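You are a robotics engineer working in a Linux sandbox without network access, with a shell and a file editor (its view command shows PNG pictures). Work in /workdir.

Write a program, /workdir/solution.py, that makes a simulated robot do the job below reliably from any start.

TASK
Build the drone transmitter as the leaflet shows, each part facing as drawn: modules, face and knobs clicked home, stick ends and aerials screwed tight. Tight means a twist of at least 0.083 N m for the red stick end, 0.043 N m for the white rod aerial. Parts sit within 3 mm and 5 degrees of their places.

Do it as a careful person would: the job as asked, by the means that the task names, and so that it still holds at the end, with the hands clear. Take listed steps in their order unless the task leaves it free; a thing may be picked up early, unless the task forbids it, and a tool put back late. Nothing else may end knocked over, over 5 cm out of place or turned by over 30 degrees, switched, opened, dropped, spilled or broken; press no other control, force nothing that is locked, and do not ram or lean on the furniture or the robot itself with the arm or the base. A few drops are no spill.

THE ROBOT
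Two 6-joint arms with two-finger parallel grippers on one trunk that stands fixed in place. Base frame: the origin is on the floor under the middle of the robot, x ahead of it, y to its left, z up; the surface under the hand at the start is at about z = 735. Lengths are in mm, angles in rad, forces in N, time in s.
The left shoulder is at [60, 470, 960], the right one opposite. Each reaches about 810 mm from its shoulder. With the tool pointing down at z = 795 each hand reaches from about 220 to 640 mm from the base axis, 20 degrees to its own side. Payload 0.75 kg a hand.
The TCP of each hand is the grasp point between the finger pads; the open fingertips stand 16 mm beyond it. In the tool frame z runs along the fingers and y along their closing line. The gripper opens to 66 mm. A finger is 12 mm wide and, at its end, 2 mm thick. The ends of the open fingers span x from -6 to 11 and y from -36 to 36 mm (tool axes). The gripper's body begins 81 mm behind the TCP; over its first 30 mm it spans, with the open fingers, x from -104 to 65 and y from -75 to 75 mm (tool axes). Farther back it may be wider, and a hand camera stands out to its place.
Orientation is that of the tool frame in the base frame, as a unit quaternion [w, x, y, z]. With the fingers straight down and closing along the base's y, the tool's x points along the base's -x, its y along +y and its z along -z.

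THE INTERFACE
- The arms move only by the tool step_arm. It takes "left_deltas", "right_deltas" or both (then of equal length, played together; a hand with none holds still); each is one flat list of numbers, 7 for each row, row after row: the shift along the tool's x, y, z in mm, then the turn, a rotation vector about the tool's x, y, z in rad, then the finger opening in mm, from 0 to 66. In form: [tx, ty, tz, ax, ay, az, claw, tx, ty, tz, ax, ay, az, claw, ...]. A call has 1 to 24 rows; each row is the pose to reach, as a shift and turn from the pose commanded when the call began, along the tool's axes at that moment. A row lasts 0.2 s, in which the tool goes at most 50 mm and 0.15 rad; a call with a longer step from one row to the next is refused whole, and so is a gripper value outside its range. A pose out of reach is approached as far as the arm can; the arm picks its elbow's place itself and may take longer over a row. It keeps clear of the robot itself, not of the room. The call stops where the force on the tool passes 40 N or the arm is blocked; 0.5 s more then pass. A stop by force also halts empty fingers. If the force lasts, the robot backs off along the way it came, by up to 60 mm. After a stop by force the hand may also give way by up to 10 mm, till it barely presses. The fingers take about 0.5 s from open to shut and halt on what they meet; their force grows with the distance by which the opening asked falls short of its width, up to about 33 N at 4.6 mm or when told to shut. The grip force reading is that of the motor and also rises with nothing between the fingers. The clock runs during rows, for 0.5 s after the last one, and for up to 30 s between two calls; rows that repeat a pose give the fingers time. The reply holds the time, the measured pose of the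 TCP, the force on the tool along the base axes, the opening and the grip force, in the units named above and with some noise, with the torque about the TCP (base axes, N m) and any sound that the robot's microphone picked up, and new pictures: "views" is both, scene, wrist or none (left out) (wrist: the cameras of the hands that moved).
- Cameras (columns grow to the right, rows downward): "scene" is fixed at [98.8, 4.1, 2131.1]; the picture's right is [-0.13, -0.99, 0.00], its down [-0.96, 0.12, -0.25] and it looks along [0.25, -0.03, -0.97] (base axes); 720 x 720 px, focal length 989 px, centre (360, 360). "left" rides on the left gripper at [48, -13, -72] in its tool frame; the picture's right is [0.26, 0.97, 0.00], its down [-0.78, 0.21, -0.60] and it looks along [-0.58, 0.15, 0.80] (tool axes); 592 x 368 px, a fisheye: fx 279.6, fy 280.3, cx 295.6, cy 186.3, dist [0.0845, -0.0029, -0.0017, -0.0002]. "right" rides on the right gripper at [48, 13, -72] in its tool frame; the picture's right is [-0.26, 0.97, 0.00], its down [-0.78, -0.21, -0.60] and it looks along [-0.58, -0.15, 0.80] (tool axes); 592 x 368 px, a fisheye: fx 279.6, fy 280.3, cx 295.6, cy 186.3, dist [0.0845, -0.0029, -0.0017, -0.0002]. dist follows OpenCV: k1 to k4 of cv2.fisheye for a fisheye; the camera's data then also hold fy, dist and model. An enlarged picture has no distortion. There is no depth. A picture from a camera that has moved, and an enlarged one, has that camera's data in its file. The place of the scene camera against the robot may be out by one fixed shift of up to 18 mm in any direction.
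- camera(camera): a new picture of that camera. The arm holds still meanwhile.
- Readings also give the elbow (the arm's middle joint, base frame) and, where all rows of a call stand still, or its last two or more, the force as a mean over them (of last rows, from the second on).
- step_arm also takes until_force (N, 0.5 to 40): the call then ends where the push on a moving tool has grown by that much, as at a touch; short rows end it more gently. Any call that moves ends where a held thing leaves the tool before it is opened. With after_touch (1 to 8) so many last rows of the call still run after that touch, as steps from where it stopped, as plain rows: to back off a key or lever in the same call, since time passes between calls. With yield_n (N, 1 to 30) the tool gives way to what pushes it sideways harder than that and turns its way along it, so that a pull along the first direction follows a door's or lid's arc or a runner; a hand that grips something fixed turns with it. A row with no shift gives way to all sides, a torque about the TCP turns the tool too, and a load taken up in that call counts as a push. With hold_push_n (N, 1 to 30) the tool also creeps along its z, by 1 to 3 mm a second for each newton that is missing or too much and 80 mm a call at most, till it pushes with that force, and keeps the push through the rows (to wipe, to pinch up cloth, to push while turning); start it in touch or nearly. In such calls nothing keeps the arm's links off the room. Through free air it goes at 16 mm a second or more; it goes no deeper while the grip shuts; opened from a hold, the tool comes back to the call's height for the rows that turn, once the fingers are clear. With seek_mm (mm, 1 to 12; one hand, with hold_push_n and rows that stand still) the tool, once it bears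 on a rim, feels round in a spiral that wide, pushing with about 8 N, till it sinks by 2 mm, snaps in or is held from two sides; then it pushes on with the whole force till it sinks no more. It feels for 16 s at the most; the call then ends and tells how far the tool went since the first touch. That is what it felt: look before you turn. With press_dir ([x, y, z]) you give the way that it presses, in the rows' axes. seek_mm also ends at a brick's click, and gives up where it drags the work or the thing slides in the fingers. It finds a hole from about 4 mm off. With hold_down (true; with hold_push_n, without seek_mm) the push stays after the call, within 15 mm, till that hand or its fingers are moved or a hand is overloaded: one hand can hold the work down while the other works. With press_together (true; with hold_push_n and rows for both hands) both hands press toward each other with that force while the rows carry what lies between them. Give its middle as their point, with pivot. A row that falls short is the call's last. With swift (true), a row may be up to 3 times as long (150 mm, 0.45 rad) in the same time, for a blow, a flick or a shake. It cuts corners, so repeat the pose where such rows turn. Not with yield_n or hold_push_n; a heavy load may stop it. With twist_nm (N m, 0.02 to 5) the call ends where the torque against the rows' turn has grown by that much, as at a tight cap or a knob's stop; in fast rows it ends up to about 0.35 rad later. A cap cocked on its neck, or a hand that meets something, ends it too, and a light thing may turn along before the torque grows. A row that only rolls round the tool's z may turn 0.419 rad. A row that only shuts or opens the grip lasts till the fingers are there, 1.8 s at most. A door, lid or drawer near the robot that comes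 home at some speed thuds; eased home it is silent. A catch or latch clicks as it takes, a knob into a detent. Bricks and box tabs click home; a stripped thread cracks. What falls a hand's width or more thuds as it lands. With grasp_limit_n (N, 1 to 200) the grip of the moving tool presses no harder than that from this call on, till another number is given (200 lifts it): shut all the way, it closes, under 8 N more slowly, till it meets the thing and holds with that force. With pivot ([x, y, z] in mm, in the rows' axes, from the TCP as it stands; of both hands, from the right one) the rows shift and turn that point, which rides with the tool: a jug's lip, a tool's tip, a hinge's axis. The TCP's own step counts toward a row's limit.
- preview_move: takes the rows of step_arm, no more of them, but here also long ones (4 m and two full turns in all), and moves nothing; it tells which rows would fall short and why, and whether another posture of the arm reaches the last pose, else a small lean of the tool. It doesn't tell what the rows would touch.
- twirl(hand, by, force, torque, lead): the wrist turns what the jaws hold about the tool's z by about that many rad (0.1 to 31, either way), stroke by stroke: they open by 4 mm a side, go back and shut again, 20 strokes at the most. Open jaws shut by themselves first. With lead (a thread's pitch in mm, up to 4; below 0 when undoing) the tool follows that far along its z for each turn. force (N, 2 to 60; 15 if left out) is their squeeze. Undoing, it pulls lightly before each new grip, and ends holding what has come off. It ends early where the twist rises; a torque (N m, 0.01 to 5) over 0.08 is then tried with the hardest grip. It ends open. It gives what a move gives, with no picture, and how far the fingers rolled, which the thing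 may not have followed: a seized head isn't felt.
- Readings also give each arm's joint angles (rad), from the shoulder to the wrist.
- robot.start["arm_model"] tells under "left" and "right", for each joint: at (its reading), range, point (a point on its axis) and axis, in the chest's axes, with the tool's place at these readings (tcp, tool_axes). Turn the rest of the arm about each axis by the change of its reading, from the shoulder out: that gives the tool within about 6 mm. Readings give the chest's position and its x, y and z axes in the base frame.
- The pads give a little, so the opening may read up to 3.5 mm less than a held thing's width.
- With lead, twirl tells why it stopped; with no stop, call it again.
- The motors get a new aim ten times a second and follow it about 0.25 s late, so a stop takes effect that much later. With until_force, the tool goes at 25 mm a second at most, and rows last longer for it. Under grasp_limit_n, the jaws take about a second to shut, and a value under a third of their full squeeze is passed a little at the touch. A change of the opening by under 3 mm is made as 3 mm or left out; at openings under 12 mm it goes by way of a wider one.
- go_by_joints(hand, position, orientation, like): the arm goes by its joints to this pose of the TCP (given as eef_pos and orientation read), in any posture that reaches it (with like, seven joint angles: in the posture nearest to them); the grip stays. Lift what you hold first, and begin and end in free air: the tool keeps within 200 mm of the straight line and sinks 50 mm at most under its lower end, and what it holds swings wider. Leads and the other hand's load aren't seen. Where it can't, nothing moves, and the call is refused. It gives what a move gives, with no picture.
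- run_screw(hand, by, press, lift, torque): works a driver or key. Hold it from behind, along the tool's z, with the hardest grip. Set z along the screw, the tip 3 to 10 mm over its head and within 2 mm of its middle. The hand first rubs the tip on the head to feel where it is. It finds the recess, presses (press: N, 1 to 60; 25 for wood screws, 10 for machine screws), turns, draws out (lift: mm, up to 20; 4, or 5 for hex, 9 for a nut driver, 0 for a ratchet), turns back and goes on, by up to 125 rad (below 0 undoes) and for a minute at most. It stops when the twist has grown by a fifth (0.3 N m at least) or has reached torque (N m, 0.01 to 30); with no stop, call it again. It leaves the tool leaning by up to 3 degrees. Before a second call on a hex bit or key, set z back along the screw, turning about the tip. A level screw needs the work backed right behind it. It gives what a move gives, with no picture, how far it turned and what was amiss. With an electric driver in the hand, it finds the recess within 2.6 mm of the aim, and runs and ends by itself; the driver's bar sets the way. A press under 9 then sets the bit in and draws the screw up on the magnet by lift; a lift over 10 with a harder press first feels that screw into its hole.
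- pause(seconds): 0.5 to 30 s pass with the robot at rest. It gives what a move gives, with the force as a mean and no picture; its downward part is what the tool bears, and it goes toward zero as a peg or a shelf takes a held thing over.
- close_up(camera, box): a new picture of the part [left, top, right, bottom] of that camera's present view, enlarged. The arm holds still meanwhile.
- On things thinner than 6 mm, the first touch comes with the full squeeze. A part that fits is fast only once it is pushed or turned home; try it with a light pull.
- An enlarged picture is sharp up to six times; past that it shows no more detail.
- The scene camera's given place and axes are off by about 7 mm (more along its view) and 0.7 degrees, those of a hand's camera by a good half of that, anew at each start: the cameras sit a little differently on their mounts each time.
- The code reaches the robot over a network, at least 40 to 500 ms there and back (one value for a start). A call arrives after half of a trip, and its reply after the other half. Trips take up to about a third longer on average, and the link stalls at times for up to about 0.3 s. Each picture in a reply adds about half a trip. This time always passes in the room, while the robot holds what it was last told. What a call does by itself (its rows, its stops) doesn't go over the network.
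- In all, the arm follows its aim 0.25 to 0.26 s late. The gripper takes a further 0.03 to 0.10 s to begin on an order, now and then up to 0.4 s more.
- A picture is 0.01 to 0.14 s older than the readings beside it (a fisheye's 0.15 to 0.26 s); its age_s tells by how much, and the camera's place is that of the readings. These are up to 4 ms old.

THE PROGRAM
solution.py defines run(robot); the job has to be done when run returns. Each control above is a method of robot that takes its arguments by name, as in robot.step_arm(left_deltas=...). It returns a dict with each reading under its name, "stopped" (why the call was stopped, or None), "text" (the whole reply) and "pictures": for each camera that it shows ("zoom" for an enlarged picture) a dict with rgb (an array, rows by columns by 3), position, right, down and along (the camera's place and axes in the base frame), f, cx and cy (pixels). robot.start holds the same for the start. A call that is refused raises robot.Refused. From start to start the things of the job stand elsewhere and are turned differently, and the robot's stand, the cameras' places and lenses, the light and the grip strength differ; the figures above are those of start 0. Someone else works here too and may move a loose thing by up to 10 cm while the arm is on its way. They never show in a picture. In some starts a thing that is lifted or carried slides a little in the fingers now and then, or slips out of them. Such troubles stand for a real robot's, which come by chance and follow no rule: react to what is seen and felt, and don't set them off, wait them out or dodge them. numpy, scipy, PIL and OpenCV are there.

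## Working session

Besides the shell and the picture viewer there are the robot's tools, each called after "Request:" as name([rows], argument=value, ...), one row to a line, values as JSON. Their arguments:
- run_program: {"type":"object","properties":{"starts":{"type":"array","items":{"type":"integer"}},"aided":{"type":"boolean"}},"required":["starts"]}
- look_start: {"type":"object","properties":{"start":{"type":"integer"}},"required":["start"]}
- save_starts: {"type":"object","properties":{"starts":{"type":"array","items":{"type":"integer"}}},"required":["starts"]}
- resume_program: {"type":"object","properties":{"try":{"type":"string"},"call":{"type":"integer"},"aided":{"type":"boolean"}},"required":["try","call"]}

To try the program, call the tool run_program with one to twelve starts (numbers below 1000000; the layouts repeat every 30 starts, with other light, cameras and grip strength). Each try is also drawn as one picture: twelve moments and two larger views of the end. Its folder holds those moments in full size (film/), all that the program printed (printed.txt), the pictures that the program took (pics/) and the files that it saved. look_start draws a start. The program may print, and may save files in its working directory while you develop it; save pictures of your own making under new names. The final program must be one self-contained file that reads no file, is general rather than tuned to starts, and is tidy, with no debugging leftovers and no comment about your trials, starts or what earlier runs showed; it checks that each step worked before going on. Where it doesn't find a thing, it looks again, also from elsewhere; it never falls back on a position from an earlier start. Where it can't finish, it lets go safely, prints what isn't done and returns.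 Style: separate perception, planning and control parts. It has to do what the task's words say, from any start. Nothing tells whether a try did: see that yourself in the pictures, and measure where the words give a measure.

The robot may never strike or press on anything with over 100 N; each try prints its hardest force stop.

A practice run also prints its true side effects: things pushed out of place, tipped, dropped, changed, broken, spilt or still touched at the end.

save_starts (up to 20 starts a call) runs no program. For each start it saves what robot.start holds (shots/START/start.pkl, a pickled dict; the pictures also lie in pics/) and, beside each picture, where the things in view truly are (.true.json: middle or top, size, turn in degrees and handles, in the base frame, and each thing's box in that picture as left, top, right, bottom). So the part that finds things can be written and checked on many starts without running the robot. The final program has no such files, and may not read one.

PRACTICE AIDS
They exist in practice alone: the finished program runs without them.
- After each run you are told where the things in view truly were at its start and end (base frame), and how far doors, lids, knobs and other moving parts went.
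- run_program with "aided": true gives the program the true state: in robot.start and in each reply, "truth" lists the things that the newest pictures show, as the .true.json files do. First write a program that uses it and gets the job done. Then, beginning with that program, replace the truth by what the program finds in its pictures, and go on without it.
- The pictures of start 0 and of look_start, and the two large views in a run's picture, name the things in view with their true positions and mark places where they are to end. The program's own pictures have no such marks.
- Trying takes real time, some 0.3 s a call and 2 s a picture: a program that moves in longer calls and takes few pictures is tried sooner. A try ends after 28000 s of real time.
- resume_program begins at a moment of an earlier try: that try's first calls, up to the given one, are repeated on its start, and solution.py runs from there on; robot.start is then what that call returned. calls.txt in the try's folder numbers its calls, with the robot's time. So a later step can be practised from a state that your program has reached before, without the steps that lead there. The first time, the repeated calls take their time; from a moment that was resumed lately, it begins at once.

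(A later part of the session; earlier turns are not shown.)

```bash
cd /workdir; md5sum solution.py /tmp/final_ctx13.py; wc -l src/*; cat src/62_grasps.py
```

```text
c1f2db8649389f36317cf012605e25f4  solution.py
c1f2db8649389f36317cf012605e25f4  /tmp/final_ctx13.py
    17 src/00_head.py
    83 src/10_geometry.py
   166 src/15_kinematics.py
   136 src/20_mesh.py
   129 src/25_parts.py
   161 src/27_kinds.py
    96 src/30_view.py
    80 src/35_grid.py
   180 src/40_fit.py
    75 src/42_colours.py
   181 src/45_scene.py
   116 src/47_identify.py
    72 src/48_astray.py
   138 src/60_plan.py
   342 src/62_grasps.py
   236 src/70_arm.py
   411 src/75_worker.py
   189 src/80_job.py
  2808 total


# =============================================================================
# Planning: how to take a part, and where to put it
# =============================================================================

RELEASE_ROOM = 7.0  # how much wider than a part the fingers open to let go of it
LEVEL = 0.13  # the most slope of the fingers' closing line at a thing that rests on the table
RIGHTING_COST = 9.0  # of leaving a part a quarter turn off upright, which takes one more move


@dataclass
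class Holds:
    """Ways to grip one thing: the tool in the thing's frame, widths, openings on the way there, and costs."""
    tools: np.ndarray
    widths: np.ndarray
    openings: np.ndarray
    costs: np.ndarray

    def __getitem__(self, index):
        return Holds(self.tools[index], self.widths[index], self.openings[index], self.costs[index])


@dataclass
class Move:
    """An arm is to take a thing with a hold and leave it at a pose."""
    cost: float
    arm: object
    thing: Thing
    hold: Holds
    goal: np.ndarray


def exact_holds(kind):
    """Which of a kind's holds are good enough for fitting it."""
    tools, _, costs = kind.holds
    return (lean_of(tools) < (1 if kind.twist else 46) * DEG) & (costs < ROUGH)


def ways_to_take(arm, thing, things, allowed=True, skews=(0.0,), rooms=(15, 8)):
    """The holds with which an arm can take a thing where it lies, the best first.

    A skew turns the hand off the gripped faces; a room is how much wider than them the fingers open.
    """
    tools, widths, costs = thing.kind.holds
    placed = thing.T @ tools
    keep = allowed & (np.abs(placed[:, 2, 1]) < (0.6 if thing.askew else LEVEL)) & (lean_of(placed) < MOST_LEAN)
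    index, skew, room = (x.ravel() for x in np.meshgrid(np.flatnonzero(keep), skews, rooms))
    placed, widths = placed[index], widths[index]
    pinches = placed[:, :3, :3] @ PINCH + placed[:, :3, 3]
    placed[:, :3, :3] = about(2, skew) @ placed[:, :3, :3]
    placed[:, :3, 3] = pinches - placed[:, :3, :3] @ PINCH
    spans = (widths + 12 * np.abs(np.sin(skew))) / np.cos(skew)
    openings = np.minimum(spans + room, FULL_GAP)
    costs = costs[index] + 1.5 * (room < 10) + 3 * (room < 6) + (lean_of(placed) / (35 * DEG)) ** 2 + 12 * np.abs(skew)
    costs[spans > FULL_GAP - 6] = np.inf

    costs += np.maximum(strain(arm, placed), strain(arm, backed(placed, 70)))
    if np.isfinite(costs).any():
        points = hand_at(placed, openings)
        shutting = np.concatenate([step[:, HAND_SIDES != 0] for step in (points, hand_at(placed, spans + 4))], 1)
        flat = pose(thing.middle, rot(thing.slope)) @ pose(-thing.middle)
        own = Terrain([Thing(thing.kind, flat @ thing.T)], apply(flat, shutting))
        floor = TABLE_Z if thing.on_table else thing.bottom + 3
        lifts = np.maximum((own.under(0) + 1 - own.above).max(1), floor + 1.5 - points[..., 2].min(1))
        costs[lifts > 3.5] = np.inf
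        placed[:, 2, 3] += np.maximum(lifts, 0)
        costs += crowding(hand_at(placed, openings), things, thing)
    return Holds(inverse(thing.T) @ placed, widths, openings, costs)[np.argsort(costs)[:np.isfinite(costs).sum()]]


def leaving_costs(arm, tools, widths, things):
    """The cost of letting go of a part at poses (n, 4, 4) of the tool."""
    costs = strain(arm, tools)
    rounded = np.c_[np.round(tools[:, :3].reshape(-1, 12), 1), widths] + 0.0
    reached = np.flatnonzero(np.isfinite(costs))
    _, first, same = np.unique(rounded[reached], axis=0, return_index=True, return_inverse=True)
    points = hand_at(tools[reached[first]], np.minimum(widths[reached[first]] + RELEASE_ROOM, FULL_GAP))
    costs[reached] += crowding(points, things)[same.ravel()]
    return costs


def seating_costs(arm, thing, tools, widths, seat, scene):
    """For each of some holds and each turn that suits the seat, the cost of setting a thing in and letting go."""
    turns = thing.kind.turns
    placed = (scene.base.T @ seat @ turns)[None] @ tools[:, None]
    costs = leaving_costs(arm, placed.reshape(-1, 4, 4), np.repeat(widths, len(turns)), scene.besides(thing))
    return costs.reshape(placed.shape[:2]) + (lean_of(tools)[:, None] / (14 * DEG)) ** 2


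def plan_fitting(arm, thing, seat, scene):
    """The best move that takes a thing straight to a seat of the base, or None. Its goal is in the base's frame."""
    holds = ways_to_take(arm, thing, scene.things, exact_holds(thing.kind))
    if not thing.upright or len(holds.costs) == 0:
        return None
    costs = seating_costs(arm, thing, holds.tools, holds.widths, seat, scene) + holds.costs[:, None]
    hold, turn = np.unravel_index(costs.argmin(), costs.shape)
    move = Move(costs.min(), arm, thing, holds[hold], seat @ thing.kind.turns[turn])
    return move if np.isfinite(move.cost) else None


def any_ways_to_take(arm, thing, things):
    holds = ways_to_take(arm, thing, things)
    if len(holds.costs) and holds.costs[0] < 4:
        return holds
    return ways_to_take(arm, thing, things, skews=np.arange(-30, 31, 15) * DEG, rooms=(15, 8, 5))


def free_spots(scene, thing, things, shoulder):
    """Places with room for a thing, and what they cost the arm at a shoulder that has to take it from there."""
    spots, room = scene.cells[::4, ::4].reshape(-1, 2), scene.room(things)[::4, ::4].ravel() - thing.kind.radius
    distance = norm(spots - shoulder[:2])
    costs = np.minimum((np.maximum(distance - 520, 0) / 35) ** 2, 6 + distance / 200)
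    costs += (np.maximum(330 - distance, 0) / 50) ** 2 + (22 / np.maximum(room, 1)) ** 2
    costs += norm(spots - thing.middle[:2]) / 400
    return spots[room > 12], costs[room > 12]


def clear_of_table(resting, tools, widths, least=0):
    """Which holds of a resting thing have level fingers and a hand that stays so high above the table."""
    tools = resting @ tools
    clear = (np.abs(tools[:, 2, 1]) < LEVEL) & (lean_of(tools) < MOST_LEAN)
    clear[clear] = hand_at(tools[clear], widths[clear])[..., 2].min(1) > TABLE_Z + least
    return clear


def best_holds_at(arm, goals, tools, openings, costs, things):
    """For each goal of a thing, which hold suits an arm best there, and its cost."""
    placed = goals[:, None] @ tools
    costs = costs + np.maximum(strain(arm, placed), strain(arm, backed(placed, 70)))
    rows, best = np.arange(len(goals)), costs.argmin(1)
    return best, costs[rows, best] + crowding(hand_at(placed[rows, best], openings[best]), things)


def onward_costs(arm, thing, resting, goals, seat, scene, things):
    """What it will cost the fitting arm to stand a thing up, or else to fit it, from each of these goals."""
    kind = thing.kind
    tools, widths, costs = kind.holds
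    usable = clear_of_table(resting, tools, widths, -2)
    if resting[2, 2] < 0.5:
        nearer = [rest for rest, _ in kind.rests if 0.5 < rest[2, 2] - resting[2, 2] < 1.5]
        usable &= np.any([clear_of_table(kind.resting(EZ, rest), tools, widths) for rest in nearer], 0)
        least, costs = RIGHTING_COST * (1 - resting[2, 2]), 0.0
    elif seat is not None:
        usable &= exact_holds(kind)
        least, costs = 0.0, costs[usable] + seating_costs(arm, thing, tools[usable], widths[usable], seat, scene).min(1)
    else:
        return 0.0
    if not usable.any():
        return 3 * RIGHTING_COST
    _, costs = best_holds_at(arm, goals, tools[usable], widths[usable] + 15, costs, things)
    return least + np.minimum(costs, RIGHTING_COST - 1)


def plan_ferry(arms, fitter, thing, scene, keep_free=(), seat=None, ignored=()):
    """The best move that brings a thing nearer to standing upright within easy reach of the fitting arm."""
    kind, moves = thing.kind, []
    others = scene.besides(thing, *ignored)
    spots, spot_costs = free_spots(scene, thing, others + list(keep_free), fitter.chain.shoulder)
    for arm in arms:
        holds = any_ways_to_take(arm, thing, scene.things)
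        beyond = np.maximum(norm(spots - arm.chain.shoulder[:2]) - 600, 0)
        chosen = np.argsort(spot_costs + (beyond / 60) ** 2)
        chosen = np.r_[chosen[:16], chosen[16:160:9]]
        for rest, _ in kind.rests:
            resting = kind.resting(np.zeros(3), rest)
            usable = holds[np.flatnonzero(clear_of_table(resting, holds.tools, holds.widths))[:24]]
            if len(usable.costs) == 0 or len(chosen) == 0:
                continue
            goals = np.array([flat_pose(*spot, 0, k * np.pi / 6) @ resting
                              for spot in spots[chosen] for k in range(12)])
            turning = 1 - ((goals[:, None] @ usable.tools)[..., :3, 0] * (thing.T @ usable.tools)[:, :3, 0]).sum(-1)
            best, costs = best_holds_at(arm, goals, usable.tools, usable.openings, usable.costs + 0.3 * turning, others)
            costs += np.repeat(spot_costs[chosen], 12)
            costs += onward_costs(fitter, thing, resting, goals, seat, scene, others)
            costs[alike(goals, thing.T)] = np.inf
            moves.append(Move(costs.min(), arm, thing, usable[best[costs.argmin()]], goals[costs.argmin()]))
    return min((move for move in moves if np.isfinite(move.cost)), key=lambda move: move.cost, default=None)


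def loose_parts(scene, thing, point):
    """The parts that are not fitted yet, other than a thing; those nearest to a point first."""
    loose = [other for other in scene.besides(thing) if other.kind in LEAFLET_ORDER]
    return sorted(loose, key=lambda other: norm(other.middle - point) - other.kind.radius)


def plan_step_nearer(arms, fitter, thing, scene, keep_free=(), seat=None):
    """A ferrying of a thing or, if it cannot be taken, of a loose neighbour that is in the way; else None."""
    def can_be_taken(things):
        return any(len(any_ways_to_take(arm, thing, things).costs) for arm in arms)

    if can_be_taken(scene.things):
        return plan_ferry(arms, fitter, thing, scene, keep_free, seat)
    loose = loose_parts(scene, thing, thing.middle)
    for count, other in enumerate(loose[:5], 1):
        if can_be_taken(scene.besides(*loose[:count])):
            return plan_ferry(arms, fitter, other, scene, [*keep_free, other, Thing(BASE, pose(thing.middle))])
    return None


def plan_handover(arms, fitter, thing, seat, scene):
    """The next move toward having a thing where it can be fitted from; if there is no room for that, it makes some."""
    move = plan_step_nearer(arms, fitter, thing, scene, seat=seat)
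    if move and (move.thing is not thing or move.cost < RIGHTING_COST):
        return move
    ideal = plan_ferry(arms, fitter, thing, scene, seat=seat, ignored=loose_parts(scene, thing, thing.middle))
    if ideal and (move is None or ideal.cost + 6 < move.cost):
        place = Thing(thing.kind, ideal.goal)
        for other in loose_parts(scene, thing, place.middle):
            if norm(other.middle - place.middle) < thing.kind.radius + other.kind.radius + 25:
                return plan_step_nearer(arms, fitter, other, scene, [Thing(BASE, place.T)]) or move
    return move


def plan_put_down(arm, scene):
    """A pose on the table for the arm's load, near to where it was taken from."""
    kind, others = arm.load.kind, scene.besides(arm.load)
    up = max((rest[2] for rest, _ in kind.rests), key=lambda up: up @ arm.taken_from[2, :3])
    rotation = arm.taken_from[:3, :3] @ rot(turn_between(up, arm.taken_from[2, :3]))
    resting, before = kind.resting(np.zeros(3), rotation), Thing(kind, arm.taken_from)
    spots = free_spots(scene, before, others, arm.chain.shoulder)[0]
    spots = np.r_[spots, before.middle[None, :2]] if len(spots) == 0 or before.on_table else spots
    spots = spots[np.argsort(norm(spots - before.middle[:2]))[:120:3]]
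    turns = np.arange(-5, 7) * np.pi / 6
    goals = np.array([flat_pose(*spot, 0, turn) @ resting for spot in spots for turn in turns])
    tools = goals @ inverse(arm.grasp)
    costs = leaving_costs(arm, tools, np.full(len(goals), arm.held_gap), others) + strain(arm, backed(tools, 70))
    return goals[np.argmin(costs + np.add.outer(np.arange(len(spots)) / 5, np.abs(turns)).ravel())]


BASE_CORNERS = np.array([(-85, -70, 0), (85, -70, 0), (85, 70, 0), (51, 91, 0), (-51, 91, 0), (-85, 70, 0)])
SEAT_POINTS = np.array([seat[:3, 3] for kind in LEAFLET_ORDER for seat in kind.seats])


def slide(start, goals, fraction):
    """Poses on the way along the table from a start to goals (..., 4, 4)."""
    turns = wrap(np.arctan2(goals[..., 1, 0], goals[..., 0, 0]) - yaw_of(start))
    between = goals.copy()
    between[..., :3, :3] = about(2, yaw_of(start) + fraction * turns)
    between[..., :3, 3] = start[:3, 3] + fraction * (goals[..., :3, 3] - start[:3, 3])
    return between


def gaps_to_base(sites, thing):
    """The distance of a thing from the base's outline at each of many sites."""
    kind = thing.kind
    points = apply(thing.T, kind.hull[::1 + len(kind.hull) // 24]) if kind.radius > 35 else thing.middle[None]
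    local = (points[:, :2] - sites[:, None, :2, 3]) @ sites[:, :2, :2]
    body, lugs = (norm(np.maximum(np.abs(local - middle) - half, 0)).min(1)
                  for middle, half in (((0, 0), (63, 48)), ((0, 40), (29, 29))))
    return np.minimum(body, lugs) - 22 - (0 if kind.radius > 35 else kind.radius)


def site_costs(sites, scene, shoulder):
    """How badly the base stands at each site for the fitting arm."""
    seats, corners = (points @ sites[:, :3, :3].transpose(0, 2, 1) + sites[:, None, :3, 3]
                      for points in (SEAT_POINTS, BASE_CORNERS))
    distances = norm(seats[..., :2] - shoulder[:2])
    costs = np.maximum(distances.max(1) - 525, 0) / 7 + np.maximum(distances.max(1) - 570, 0) / 2
    costs += np.maximum(290 - distances.min(1), 0) / 10 + np.maximum(sites[:, 1, 3] + 170, 0) / 40
    return costs + 50 * (on_map(scene.room([]), corners) < 10).any(1)


def plan_slide(arms, fitter, scene, fixed):
    """A slide of the base to a better site or None, and the things other than the fixed ones that have to make way."""
    base = scene.base
    others = scene.besides(base)
    sites = np.array([base.T] + [flat_pose(x, y, TABLE_Z, yaw_of(base.T) + k * 15 * DEG)
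                                 for x in range(300, 560, 15) for y in range(-360, 30, 15) for k in range(-4, 5)])
    costs = site_costs(sites, scene, fitter.chain.shoulder)
    way = [slide(base.T, sites, fraction) for fraction in np.linspace(0.1, 1, 8)]
    blocks = []
    for thing in others:
        gaps = np.array([gaps_to_base(step, thing) for step in way])
        present = gaps_to_base(sites[:1], thing)[0]
        blocks.append((gaps.min(0) < min(10, present - 2)) | (gaps[-1] < min(16, present - 2)))
        costs[blocks[-1]] += np.inf if thing in fixed else 1.2 + thing.kind.radius / 40
        costs += np.maximum(45 - gaps[-1], 0) / 12 * (thing.kind is AERIAL)
    costs[1:] += 2 + norm(sites[1:, :3, 3] - base.T[:3, 3]) / 150 + 0.7 * norm(sites[1:, :3, 0] - base.T[:3, 0])
    best, made_way = Move(costs[0], None, base, None, base.T), []
    for arm in arms:
        holds = ways_to_take(arm, base, [base])[:40]
        hopeful = np.flatnonzero(costs < best.cost)
        at_goal = 0.4 * (holds.costs + strain(arm, sites[hopeful, None] @ holds.tools)).min(1, initial=np.inf)
        order = np.argsort(costs[hopeful] + at_goal)[:60]
        for k, least in zip(hopeful[order], (costs[hopeful] + at_goal)[order]):
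            if least >= best.cost:
                break
            blockers = [thing for thing, block in zip(others, blocks) if block[k]]
            tools = np.array([base.T] + [step[k] for step in way[1::2]])[:, None] @ holds.tools
            points = np.concatenate([hand_at(step, holds.openings) for step in tools], 1)
            totals = costs[k] + 0.4 * (holds.costs + strain(arm, tools).max(0))
            totals += crowding(points, scene.besides(base, *blockers))
            if totals.min() < best.cost:
                best, made_way = Move(totals.min(), arm, base, holds[totals.argmin()], sites[k]), blockers
    return best if best.arm else None, made_way


def plan_site(arms, fitter, scene):
    """The next move toward a better site for the base: its slide, or a clearing of its way. None if it stands well."""
    fixed = scene.rack()
    while True:
        move, blockers = plan_slide(arms, fitter, scene, fixed)
        if not blockers:
            return move
        log('site', move.arm.side, move.goal[:2, 3], 'cost %.1f' % move.cost, [thing.kind.name for thing in blockers])  # DEV
        largest = max(blockers, key=lambda thing: thing.kind.radius)
        track = [Thing(BASE, slide(scene.base.T, move.goal, fraction)) for fraction in np.linspace(0, 1, 6)]
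        move = plan_step_nearer(arms, fitter, largest, scene, track)
        if move:
            return move
        fixed.append(largest)


def clearance(thing, tool, opening):
    """How far above its gripping pose the tool has to stay for the fingertips to clear a thing, with some to spare."""
    tips = Terrain([thing], hand_at(tool[None], [opening])[0, HAND_POINTS[:, 2] > FINGERTIP - 1])
    return max((tips.under(12) - tips.above).max(), 0) + 6


def squared(grasp, hold):
    """A thing's pose in the tool's frame once the shutting fingers have centred it and turned it to their faces."""
    closing = grasp[:3, :3] @ hold[:3, 1]
    R = rot(turn_between(closing, EY)) @ grasp[:3, :3]
    spot = apply(hold, PINCH)
    return pose(apply(grasp, spot) * (1, 0, 1) - R @ spot, R)


def in_fingers(tool, grasp, kind, slack):
    """The estimate for a held thing, which may have slid along the pads and turned between them."""
    T = tool @ grasp
    estimate = within(T, [slack, 0.3, slack], [0.012, 0.02 * slack, 0.012], tool)
    lever = carried(apply(tool, PINCH), T[:3, 3])
    spin = np.eye(6)
    spin[3:, 3:] -= np.outer(T[:3, 2], T[:3, 2]) * (not kind.period)
    return Estimate(T, spin @ lever @ estimate.cov @ lever.T @ spin + 1e-9 * np.eye(6))


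def laid_flat(T, like):
    """A pose at the place and yaw of one and at the height and tilt of another."""
    turn = rotvec(T @ inverse(like))[2]
    return pose((*T[:2, 3], like[2, 3]), rot(EZ * turn) @ like[:3, :3])
```

```bash
cd /workdir; cat src/80_job.py
```

```text
# =============================================================================
# The job
# =============================================================================

STATIONS = [(460, 120), (370, 0), (320, 160), (320, 380), (460, 380), (600, 380), (600, 120)]
STEPS = [(kind, seat) for kind in LEAFLET_ORDER for seat in kind.seats]
MOST_MOVES, MOST_SETBACKS = 30, 8  # for each step
EASY_FIT = 4.5  # a part that costs more to fit from where it lies is first brought nearer


class Stuck(Exception):
    """The job cannot go on."""


class Job:
    """Finds the parts, brings the base within the right arm's easy reach, and fits them in the leaflet's order."""

    def __init__(self, robot):
        self.scene = Scene()
        self.fitter, self.helper = self.workers = [Worker(robot, side, self.scene) for side in ("right", "left")]
        self.ferried = set()
        self.site = None  # where the base was found to stand well
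        self.done = 0  # how many of the steps are finished

    def use(self, worker):
        """Gets the other arm out of the way."""
        for other in self.workers:
            if other is not worker:
                other.park()
        return worker

    def bring_camera(self, worker, point, distance, facing=None):
        """Brings an empty hand's camera over a place on the table; False if the arm cannot get a view of it."""
        goal = viewpoint(worker, np.array([*point[:2], TABLE_Z]), distance, facing)
        if goal is not None:
            worker.opening = FULL_GAP
            self.use(worker).travel(goal)
        return goal is not None

    def rummage_at(self, worker, point, facing=None):
        """Looks for the lacking parts around a place where they need not lie flat on the table."""
        if self.bring_camera(worker, point, 300, facing):
            worker.scan(any_rest=True, least_support=GOOD_SUPPORT)
            for kind in self.scene.lacking():
                if kind in LEAFLET_ORDER and self.scene.all_of(self.scene.assembly):
                    worker.rummage(kind, np.array([*point[:2], TABLE_Z]))

    def nearest_to(self, point):
        return self.fitter if point[1] < 0 else self.helper

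    def survey(self):
        """Finds the cameras' true places on the hands, and looks over the whole table."""
        for worker in self.workers:
            worker.park()
        for worker in self.workers:
            side = np.sign(worker.chain.shoulder[1])
            if worker is self.helper:
                worker.calibration.share_stand(self.fitter.calibration)
            for x, y in STATIONS:
                if self.bring_camera(worker, (x, side * y), 350, 0.0) and worker.find_mount():
                    break
            log('mount', (x, y) == STATIONS[0], difference(worker.mount, worker.stated_mount))  # DEV
            for x, y in STATIONS:
                if self.bring_camera(worker, (x, side * y), 350, 0.0):
                    worker.scan()
        log('lacking', [kind.name for kind in self.scene.lacking()])  # DEV

    def search(self):
        """Looks for the unknown things: where something was glimpsed, then all over, from changing places."""
        scene = self.scene
        for attempt in range(3):
            if attempt and AERIAL in scene.lacking():
                scene.things = scene.besides(*scene.rack())
            looks = [(self.nearest_to(point), point, 400) for point in scene.leads()]
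            for worker in sorted(self.workers, key=lambda worker: worker.parked):
                side = np.sign(worker.chain.shoulder[1])
                here = [] if worker.parked else [worker.tool[:3, 3]]
                stations = [np.array([x + 45 * attempt, side * (y + 60 * attempt - 60)]) for x, y in STATIONS]
                stations.sort(key=lambda point: norm(point - worker.tool[:2, 3]))
                looks += [(worker, point, 330 - 30 * attempt) for point in here + stations]
            for worker, point, distance in looks:
                if not scene.lacking():
                    return
                if self.bring_camera(worker, point, distance):
                    worker.scan(any_rest=True)
            for point in [thing.middle for thing in scene.things if thing.kind.radius > 60] + scene.leads():
                if scene.lacking():
                    self.rummage_at(self.nearest_to(point), point, (0.0, 1.3, -1.3)[attempt])
        if scene.lacking():
            raise Stuck(f"the {scene.lacking()[0].name} cannot be found")

    def carry_out(self, move):
        """Takes a thing to another place on the table."""
        worker = self.use(move.arm)
        worker.take(move.thing, move.hold)
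        if move.thing is self.scene.base:
            worker.drag(move.goal)
        else:
            worker.lift()
            worker.leave(move.goal)
            self.ferried.add(move.thing)

    def place_base(self):
        """One move toward having the base at a good site; True once it is."""
        base = self.scene.base
        if self.site is None or norm(base.middle - self.site) > 25:
            move = plan_site(self.workers, self.fitter, self.scene)
            if move:
                self.carry_out(move)
                return False
            self.site = base.middle
        return True

    def fit_part(self, kind, seat):
        """One move toward having a part in a seat; True once it is."""
        scene, fitter = self.scene, self.fitter
        things = sorted(scene.all_of(kind), key=lambda thing: (
            not scene.astray(thing), not thing.upright, norm(thing.middle - fitter.chain.shoulder)))
        for thing in things:
            move = plan_fitting(fitter, thing, seat, scene)
            if move and (move.cost < EASY_FIT or thing in self.ferried):
                self.use(fitter).take(thing, move.hold)
                fitter.lift()
                fitter.insert(move.goal)
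                fitter.secure(thing, move.goal)
                return True
            if scene.astray(thing):
                break
        move = plan_handover(self.workers, fitter, things[0], seat, scene)
        if move is None:
            scene.forget(things[0])
            raise Setback(f"the {kind.name} cannot be taken")
        self.carry_out(move)
        return False

    def recover(self):
        """After a setback: puts down what a hand still holds, and looks at the place again."""
        for worker in self.workers:
            if not worker.parked:
                spot = apply(worker.tool, PINCH)
                worker.put_down()
                self.rummage_at(worker, spot)

    def persist(self, step, *arguments):
        """Repeats a step until it is done, with everything found and the base at a good site."""
        setbacks, shaken = 0, False
        for _ in range(MOST_MOVES):
            try:
                if shaken:
                    self.recover()
                shaken = False
                self.search()
                checkpoint(self)  # DEV
                if self.place_base() and step(*arguments):
                    return
            except Setback as setback:
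                log('SETBACK', setback)  # DEV
                setbacks, shaken = setbacks + 1, True
                if setbacks == MOST_SETBACKS:
                    raise
        raise Stuck("one step takes too many moves")

    def build(self):
        self.survey()
        for kind, seat in STEPS[self.done:]:
            self.persist(self.fit_part, kind, seat)
            if kind.thread:
                self.persist(self.fitter.tighten, kind, seat)
            self.done += 1

    def stand_clear(self):
        """Puts down what a hand holds and takes both hands away from the work."""
        for worker in sorted(self.workers, key=lambda worker: worker.parked):
            with suppress(Setback, worker.robot.Refused):
                worker.put_down()
            with suppress(Setback, worker.robot.Refused):
                worker.park()


def run(robot):
    job = Job(robot)
    try:
        job.build()
        print("The transmitter is built.")
    except (Stuck, Setback, robot.Refused) as reason:
        print(f"Stopped: {reason}. Not done:", ", ".join(kind.name for kind, _ in STEPS[job.done:]))
    job.stand_clear()
```

```bash
cd /workdir; cat /tmp/t9.py; echo ------; cat dev/fuzz.py; echo ------; cat dev/lib.py
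```

```text
exec(open('/workdir/dev/lib.py').read())
job=Job(FakeRobot(20)); sc=job.scene=fake_scene(20); F=job.fitter
sc.mat=(sc.cells[...,0]>300)&(abs(sc.cells[...,1])<650)&(sc.cells[...,0]<850)
def rep(): 
    d=norm(apply(sc.base.T,SEAT_POINTS)[:,:2]-F.chain.shoulder[:2]); print(' base',sc.base.T[:2,3],'yaw %.0f'%(yaw_of(sc.base.T)/DEG),'maxd %.0f'%d.max(),'cost %.1f'%site_costs(sc.base.T[None],sc,F.chain.shoulder)[0])
ims=[plan_view(sc.things)]
for x0 in (210,300,330):
  job=Job(FakeRobot(20)); sc=job.scene=fake_scene(20); F=job.fitter
  sc.mat=(sc.cells[...,0]>x0)&(abs(sc.cells[...,1])<650)&(sc.cells[...,0]<850)
  print('mat from',x0)
  for n in range(10):
    m=plan_site(job.workers,F,sc)
    if not m: break
    print(m.arm.side,m.thing.kind.name,m.goal[:2,3],'%.1f'%m.cost); m.thing.T=m.goal
    if m.thing is sc.base: rep()
  ims.append(plan_view(sc.things))
sheet(ims,2)
------
exec(open('/workdir/dev/lib.py').read())
from scipy.spatial.distance import cdist
import collections,traceback
LAY=[full_truth(s) for s in range(20)]; POOL=collections.defaultdict(list)
for L in LAY:
    L+=[t for t in L if t.kind is KNOB]
    b=[t for t in L if t.kind is BASE][0].middle
    for t in L: POOL[t.kind].append(t.middle[:2]-b[:2]*(.5,.7))
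def layout(seed):
    r=np.random.default_rng(seed); L=LAY[seed%20]
    while True:
        out=[]; pts=[]; b=[t for t in L if t.kind is BASE][0].middle
        for t in sorted(L,key=lambda t:-t.kind.radius):
            if t.kind is AERIAL: continue
            for k in range(60):
                big=t.kind in (BASE,FACE,HOLDER)
                c=t.middle[:2]+r.normal(0,22,2) if big else POOL[t.kind][r.integers(len(POOL[t.kind]))]+b[:2]*(.5,.7)+r.normal(0,25,2)
                yaw=r.normal(0,.25) if t.kind is HOLDER else r.uniform(-np.pi,np.pi)
                n=Thing(t.kind,t.kind.resting(np.r_[c,0],rot(EZ*yaw)@t.T[:3,:3])); p=apply(n.T,n.kind.skin)[:,:2]
                if 245<c[0]<695 and p[:,0].min()>232 and abs(c[1])<545 and min(norm(c-(60,470)),norm(c-(60,-470)))<(700 if big else 735 if t.kind is STICK else 712) and all(cdist(p,q).min()>17 for q in pts): break
            else: break
            out.append(n); pts.append(p)
        else:
            H=[t for t in out if t.kind is HOLDER][0]
            return out+[Thing(AERIAL,H.T@s) for s in HOLDER_SEATS]
def simulate(seed):
    job=Job(FakeRobot(seed%20)); sc=job.scene; sc.things=layout(seed); ev=[]; n=[0]
    cy=sc.base.middle[1]-50 if sc.base.middle[1]>0 else sc.base.middle[1]/2
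    sc.mat=(sc.cells[...,0]>210)&(abs(sc.cells[...,1]-cy)<630)&(sc.cells[...,0]<800)
    job.survey=lambda:None; job.use=lambda w:w
    def carry(m):
        n[0]+=1; m.thing.T=m.goal; job.ferried.add(m.thing)
        if m.thing is sc.base: ev.append('B%s%.0f'%(m.arm.side[0],m.cost))
        elif (m.cost>10 and m.thing.kind is not CAP) or m.thing.kind is AERIAL: ev.append('%s/%s%.0f'%(m.thing.kind.name[:7],m.arm.side[0],m.cost))
    job.carry_out=carry; F=job.fitter
    F.take=F.lift=F.insert=lambda *a:None; F.secure=sc.join_to_base; F.tighten=lambda *a:True
    def pf(*a,_f=_pf):
        m=_f(*a); last[0]=m; return m
    last=[0]; globals()['plan_fitting']=pf
    def take(t,h):
        if last[0].cost>5: ev.append('fit %s %.0f'%(t.kind.name[:7],last[0].cost))
    F.take=take
    try: job.build(); ok='ok'
    except Stuck as e: ok='STUCK %s (%s)'%(e,STEPS[job.done][0].name)
    except Exception: ok='EXC '+traceback.format_exc()[-200:].replace('\n',' ')
    return job,'%d %s moves %d maxd %d %s'%(seed,ok,n[0],norm(apply(sc.base.T,SEAT_POINTS)[:,:2]-F.chain.shoulder[:2]).max(),' '.join(ev))
_pf=plan_fitting
if __name__=='__main__' and sys.argv[1:]:
    for seed in range(int(sys.argv[1]),int(sys.argv[2])) if sys.argv[1]!='-' else map(int,sys.argv[2:]): t0=time.time(); print(simulate(seed)[1],'%.0fs'%(time.time()-t0),flush=True)
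------
import os,glob,pickle,json,time,sys
os.environ['OPENBLAS_NUM_THREADS']='1'
for _f in sorted(glob.glob('/workdir/src/*.py')): exec(compile(open(_f).read(),_f,'exec'))
def log(*a,**k): pass
def keep(*a): pass
def checkpoint(*a): pass
np.set_printoptions(precision=2,suppress=True,linewidth=200)
sys.path.insert(0,'/workdir/dev'); from mont import mont
def load(p): return pickle.load(open(p,'rb'))
def start_of(s): return load(f'/workdir/shots/{s}/start.pkl')
def V(e):
    v=View(dict(rgb=e['rgb'],f=e['f'],cx=e['c'][0]+.5,cy=e['c'][1]+.5,position=e['T'][:3,3],right=e['T'][:3,0],down=e['T'][:3,1],along=e['T'][:3,2])); v.hand=fingers_mesh(e['gap']).moved(inverse(e['mount'])); return v
TN={'base':BASE,'face':FACE,'battery':BATTERY,'board':BOARD,'display':DISPLAY,'radio':RADIO,'motor':MOTOR,'toggle':TOGGLE,'stick unit':STICK,'knob':KNOB,'stick end':CAP,'aerial':AERIAL}
def truth_things(s):
    out=[]
    for t in json.load(open(glob.glob(f'/workdir/shots/{s%30}/pics/*scene.true.json')[0]))['things']:
        k=[v for n,v in TN.items() if n in t['name']][0]; c=t['centre']; T=flat_pose(c[0],c[1],735,t['yaw']*DEG)
        if k is BASE: T=T@pose((0,-10.5,0))
        if k is AERIAL: T[2,3]=745
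        if k is CAP: T=CAP.resting(np.array(c),rot(EZ*(t['yaw']*DEG+np.pi))@CAP.rests[0][0])
        out.append(Thing(k,T))
    return out
def draw(v,mesh,T,size=400,pad=0.15,others=(),im=None):
    o=Outline(v,mesh,T,others,count=1200)
    px=o.project(T)[0]
    if len(px)==0: return cv2.resize(v.rgb,(size,size))
    lo,hi=px.min(0),px.max(0); c=(lo+hi)/2; r=(hi-lo).max()*(0.5+pad); s=size/2/r
    im=cv2.warpAffine(v.rgb,np.array([[s,0,size/2-s*c[0]],[0,s,size/2-s*c[1]]]),(size,size),flags=cv2.INTER_CUBIC)
    im=(255*(im/255.)**0.8).astype(np.uint8)
    for p in (px-c)*s+size/2: cv2.circle(im,(int(p[0]*16),int(p[1]*16)),10,(255,0,255),-1,cv2.LINE_AA,4)
    return im
class FakeRobot:
    def __init__(self,s): self.start=start_of(s)
def fake_arms(s): r=FakeRobot(s); return {h:Arm(r,h) for h in ('right','left')}
def full_truth(s):
    T=truth_things(s); a=[t for t in T if t.kind is AERIAL][0]
    H=a.T@pose((22.5,0,-10)); T+=[Thing(HOLDER,H),Thing(AERIAL,H@HOLDER_SEATS[1])]
    return T
def fake_scene(s):
    sc=Scene(); sc.things=full_truth(s); sc.mat=(sc.cells[...,0]>min(t.middle[0] for t in sc.things)-35)&(abs(sc.cells[...,1])<650)&(sc.cells[...,0]<800); return sc
def plan_view(things,extra=(),size=400):
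    im=np.full((size,size*3//2,3),255,np.uint8); k=size/700
    def px(p): return np.c_[size*.75-p[:,1]*k,(850-p[:,0])*k].astype(np.int32)
    for t,c in [(t,(90,90,90)) for t in things]+list(extra): cv2.polylines(im,[cv2.convexHull(px(apply(t.T,t.kind.hull)))],True,c,1,cv2.LINE_AA)
    return im
NAMES={k.name:k for k in KINDS+LOADED_HOLDERS}
def keeps(run):
    f=open(f'/workdir/runs/{run}/keep.pkl','rb'); out=[]
    try:
        while True: e=pickle.load(f); e['run']=run; out.append(e)
    except Exception: return out
import functools
@functools.cache
def pic_files(run):
    files=sorted(glob.glob(f'/workdir/runs/{run}/pics/*_zoom.png'),key=lambda p:int(p.split('/')[-1].split('_')[0]))
    calls=[int(l.split()[0]) for l in open(f'/workdir/runs/{run}/calls.txt') if 'close_up' in l]
    return dict(zip(calls[::-1],files[::-1]))
def pic(run,call):
    p=pic_files(run)[call]; return cv2.imread(p)[...,::-1].copy(),json.load(open(p[:-3]+'json'))
def show(run,calls,cols=3,size=500):
    P=pic_files(run); calls=[max(c for c in P if c<=k) for k in calls]; mont([pic(run,c)[0] for c in calls],cols,size,labels=calls)
def KV(e,off=0):
    rgb,j=pic(e['run'],e['call']-off); T=e['T']
    v=View(dict(rgb=rgb,f=j.get('f',j.get('focal')),cx=j['cx'],cy=j['cy'],position=T[:3,3],right=T[:3,0],down=T[:3,1],along=T[:3,2]),e['mat'])
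    v.hand=Mesh(e['hand'].astype(float),None,None,None,None); return v
def KK(name,e): return NAMES[name] if name!='base' else replace(BASE,mesh=join(BASE.mesh,*[NAMES[n].mesh.moved(T) for n,T in e['seats']]))
def KM(e): return KK(e['what'],e).mesh
def KO(e):
    c=e['prior'][0][:3,3]; T=[(n,T) for n,T in e['things'] if norm(T[:2,3]-c[:2])<200]
    same=[x for x in T if x[0]==e['what']]; me=min(same,key=lambda x:norm(x[1][:3,3]-c)) if same else None
    return [KK(n,e).mesh.moved(t) for n,t in T if me is None or t is not me[1] or norm(t[:3,3]-c)>15]
def KD(e,size=400,pad=.15): return draw(KV(e),KM(e),e['found'][0],size,pad,KO(e))
def JJ(run):
    f=open(f'/workdir/runs/{run}/joints.pkl','rb'); out=[]
    try:
        while True: out.append(pickle.load(f))
    except Exception: return out
def scatter(series,xl,yl,title='',size=(360,260),grid=(.2,10)):
    im=np.full((size[1],size[0],3),255,np.uint8); X=lambda x:int((x-xl[0])/(xl[1]-xl[0])*size[0]); Y=lambda y:int((yl[1]-y)/(yl[1]-yl[0])*size[1])
    for x in np.arange(np.ceil(xl[0]/grid[0])*grid[0],xl[1],grid[0]): cv2.line(im,(X(x),0),(X(x),size[1]),(225,)*3); cv2.putText(im,'%g'%round(x,2),(X(x),size[1]-3),0,.33,(0,0,0))
    for y in np.arange(np.ceil(yl[0]/grid[1])*grid[1],yl[1],grid[1]): cv2.line(im,(0,Y(y)),(size[0],Y(y)),(225,)*3 if y else (120,)*3); cv2.putText(im,'%g'%y,(1,Y(y)),0,.33,(0,0,0))
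    for xs,ys,c,r in series:
        for x,y in zip(xs,ys): cv2.circle(im,(X(x),Y(y)),r,c,-1)
    cv2.putText(im,title,(40,14),0,.5,(0,0,0)); cv2.rectangle(im,(0,0),size,(0,0,0)); return im
def sheet(ims,cols): cv2.imwrite('/tmp/m.png',np.vstack([np.hstack(ims[k:k+cols]) for k in range(0,len(ims),cols)])[...,::-1])
def job_at(run,call=None):
    calls=sorted(int(p.split('ck_')[1][:-4]) for p in glob.glob(f'/workdir/runs/{run}/ck_*.pkl')); call=max(c for c in calls if call is None or c<=call)
    class U(pickle.Unpickler):
        def persistent_load(self,n): return None if n=='robot' else globals()[n[6:]] if n.startswith('class ') else NAMES[n]
    return U(open(f'/workdir/runs/{run}/ck_{call}.pkl','rb')).load()
```

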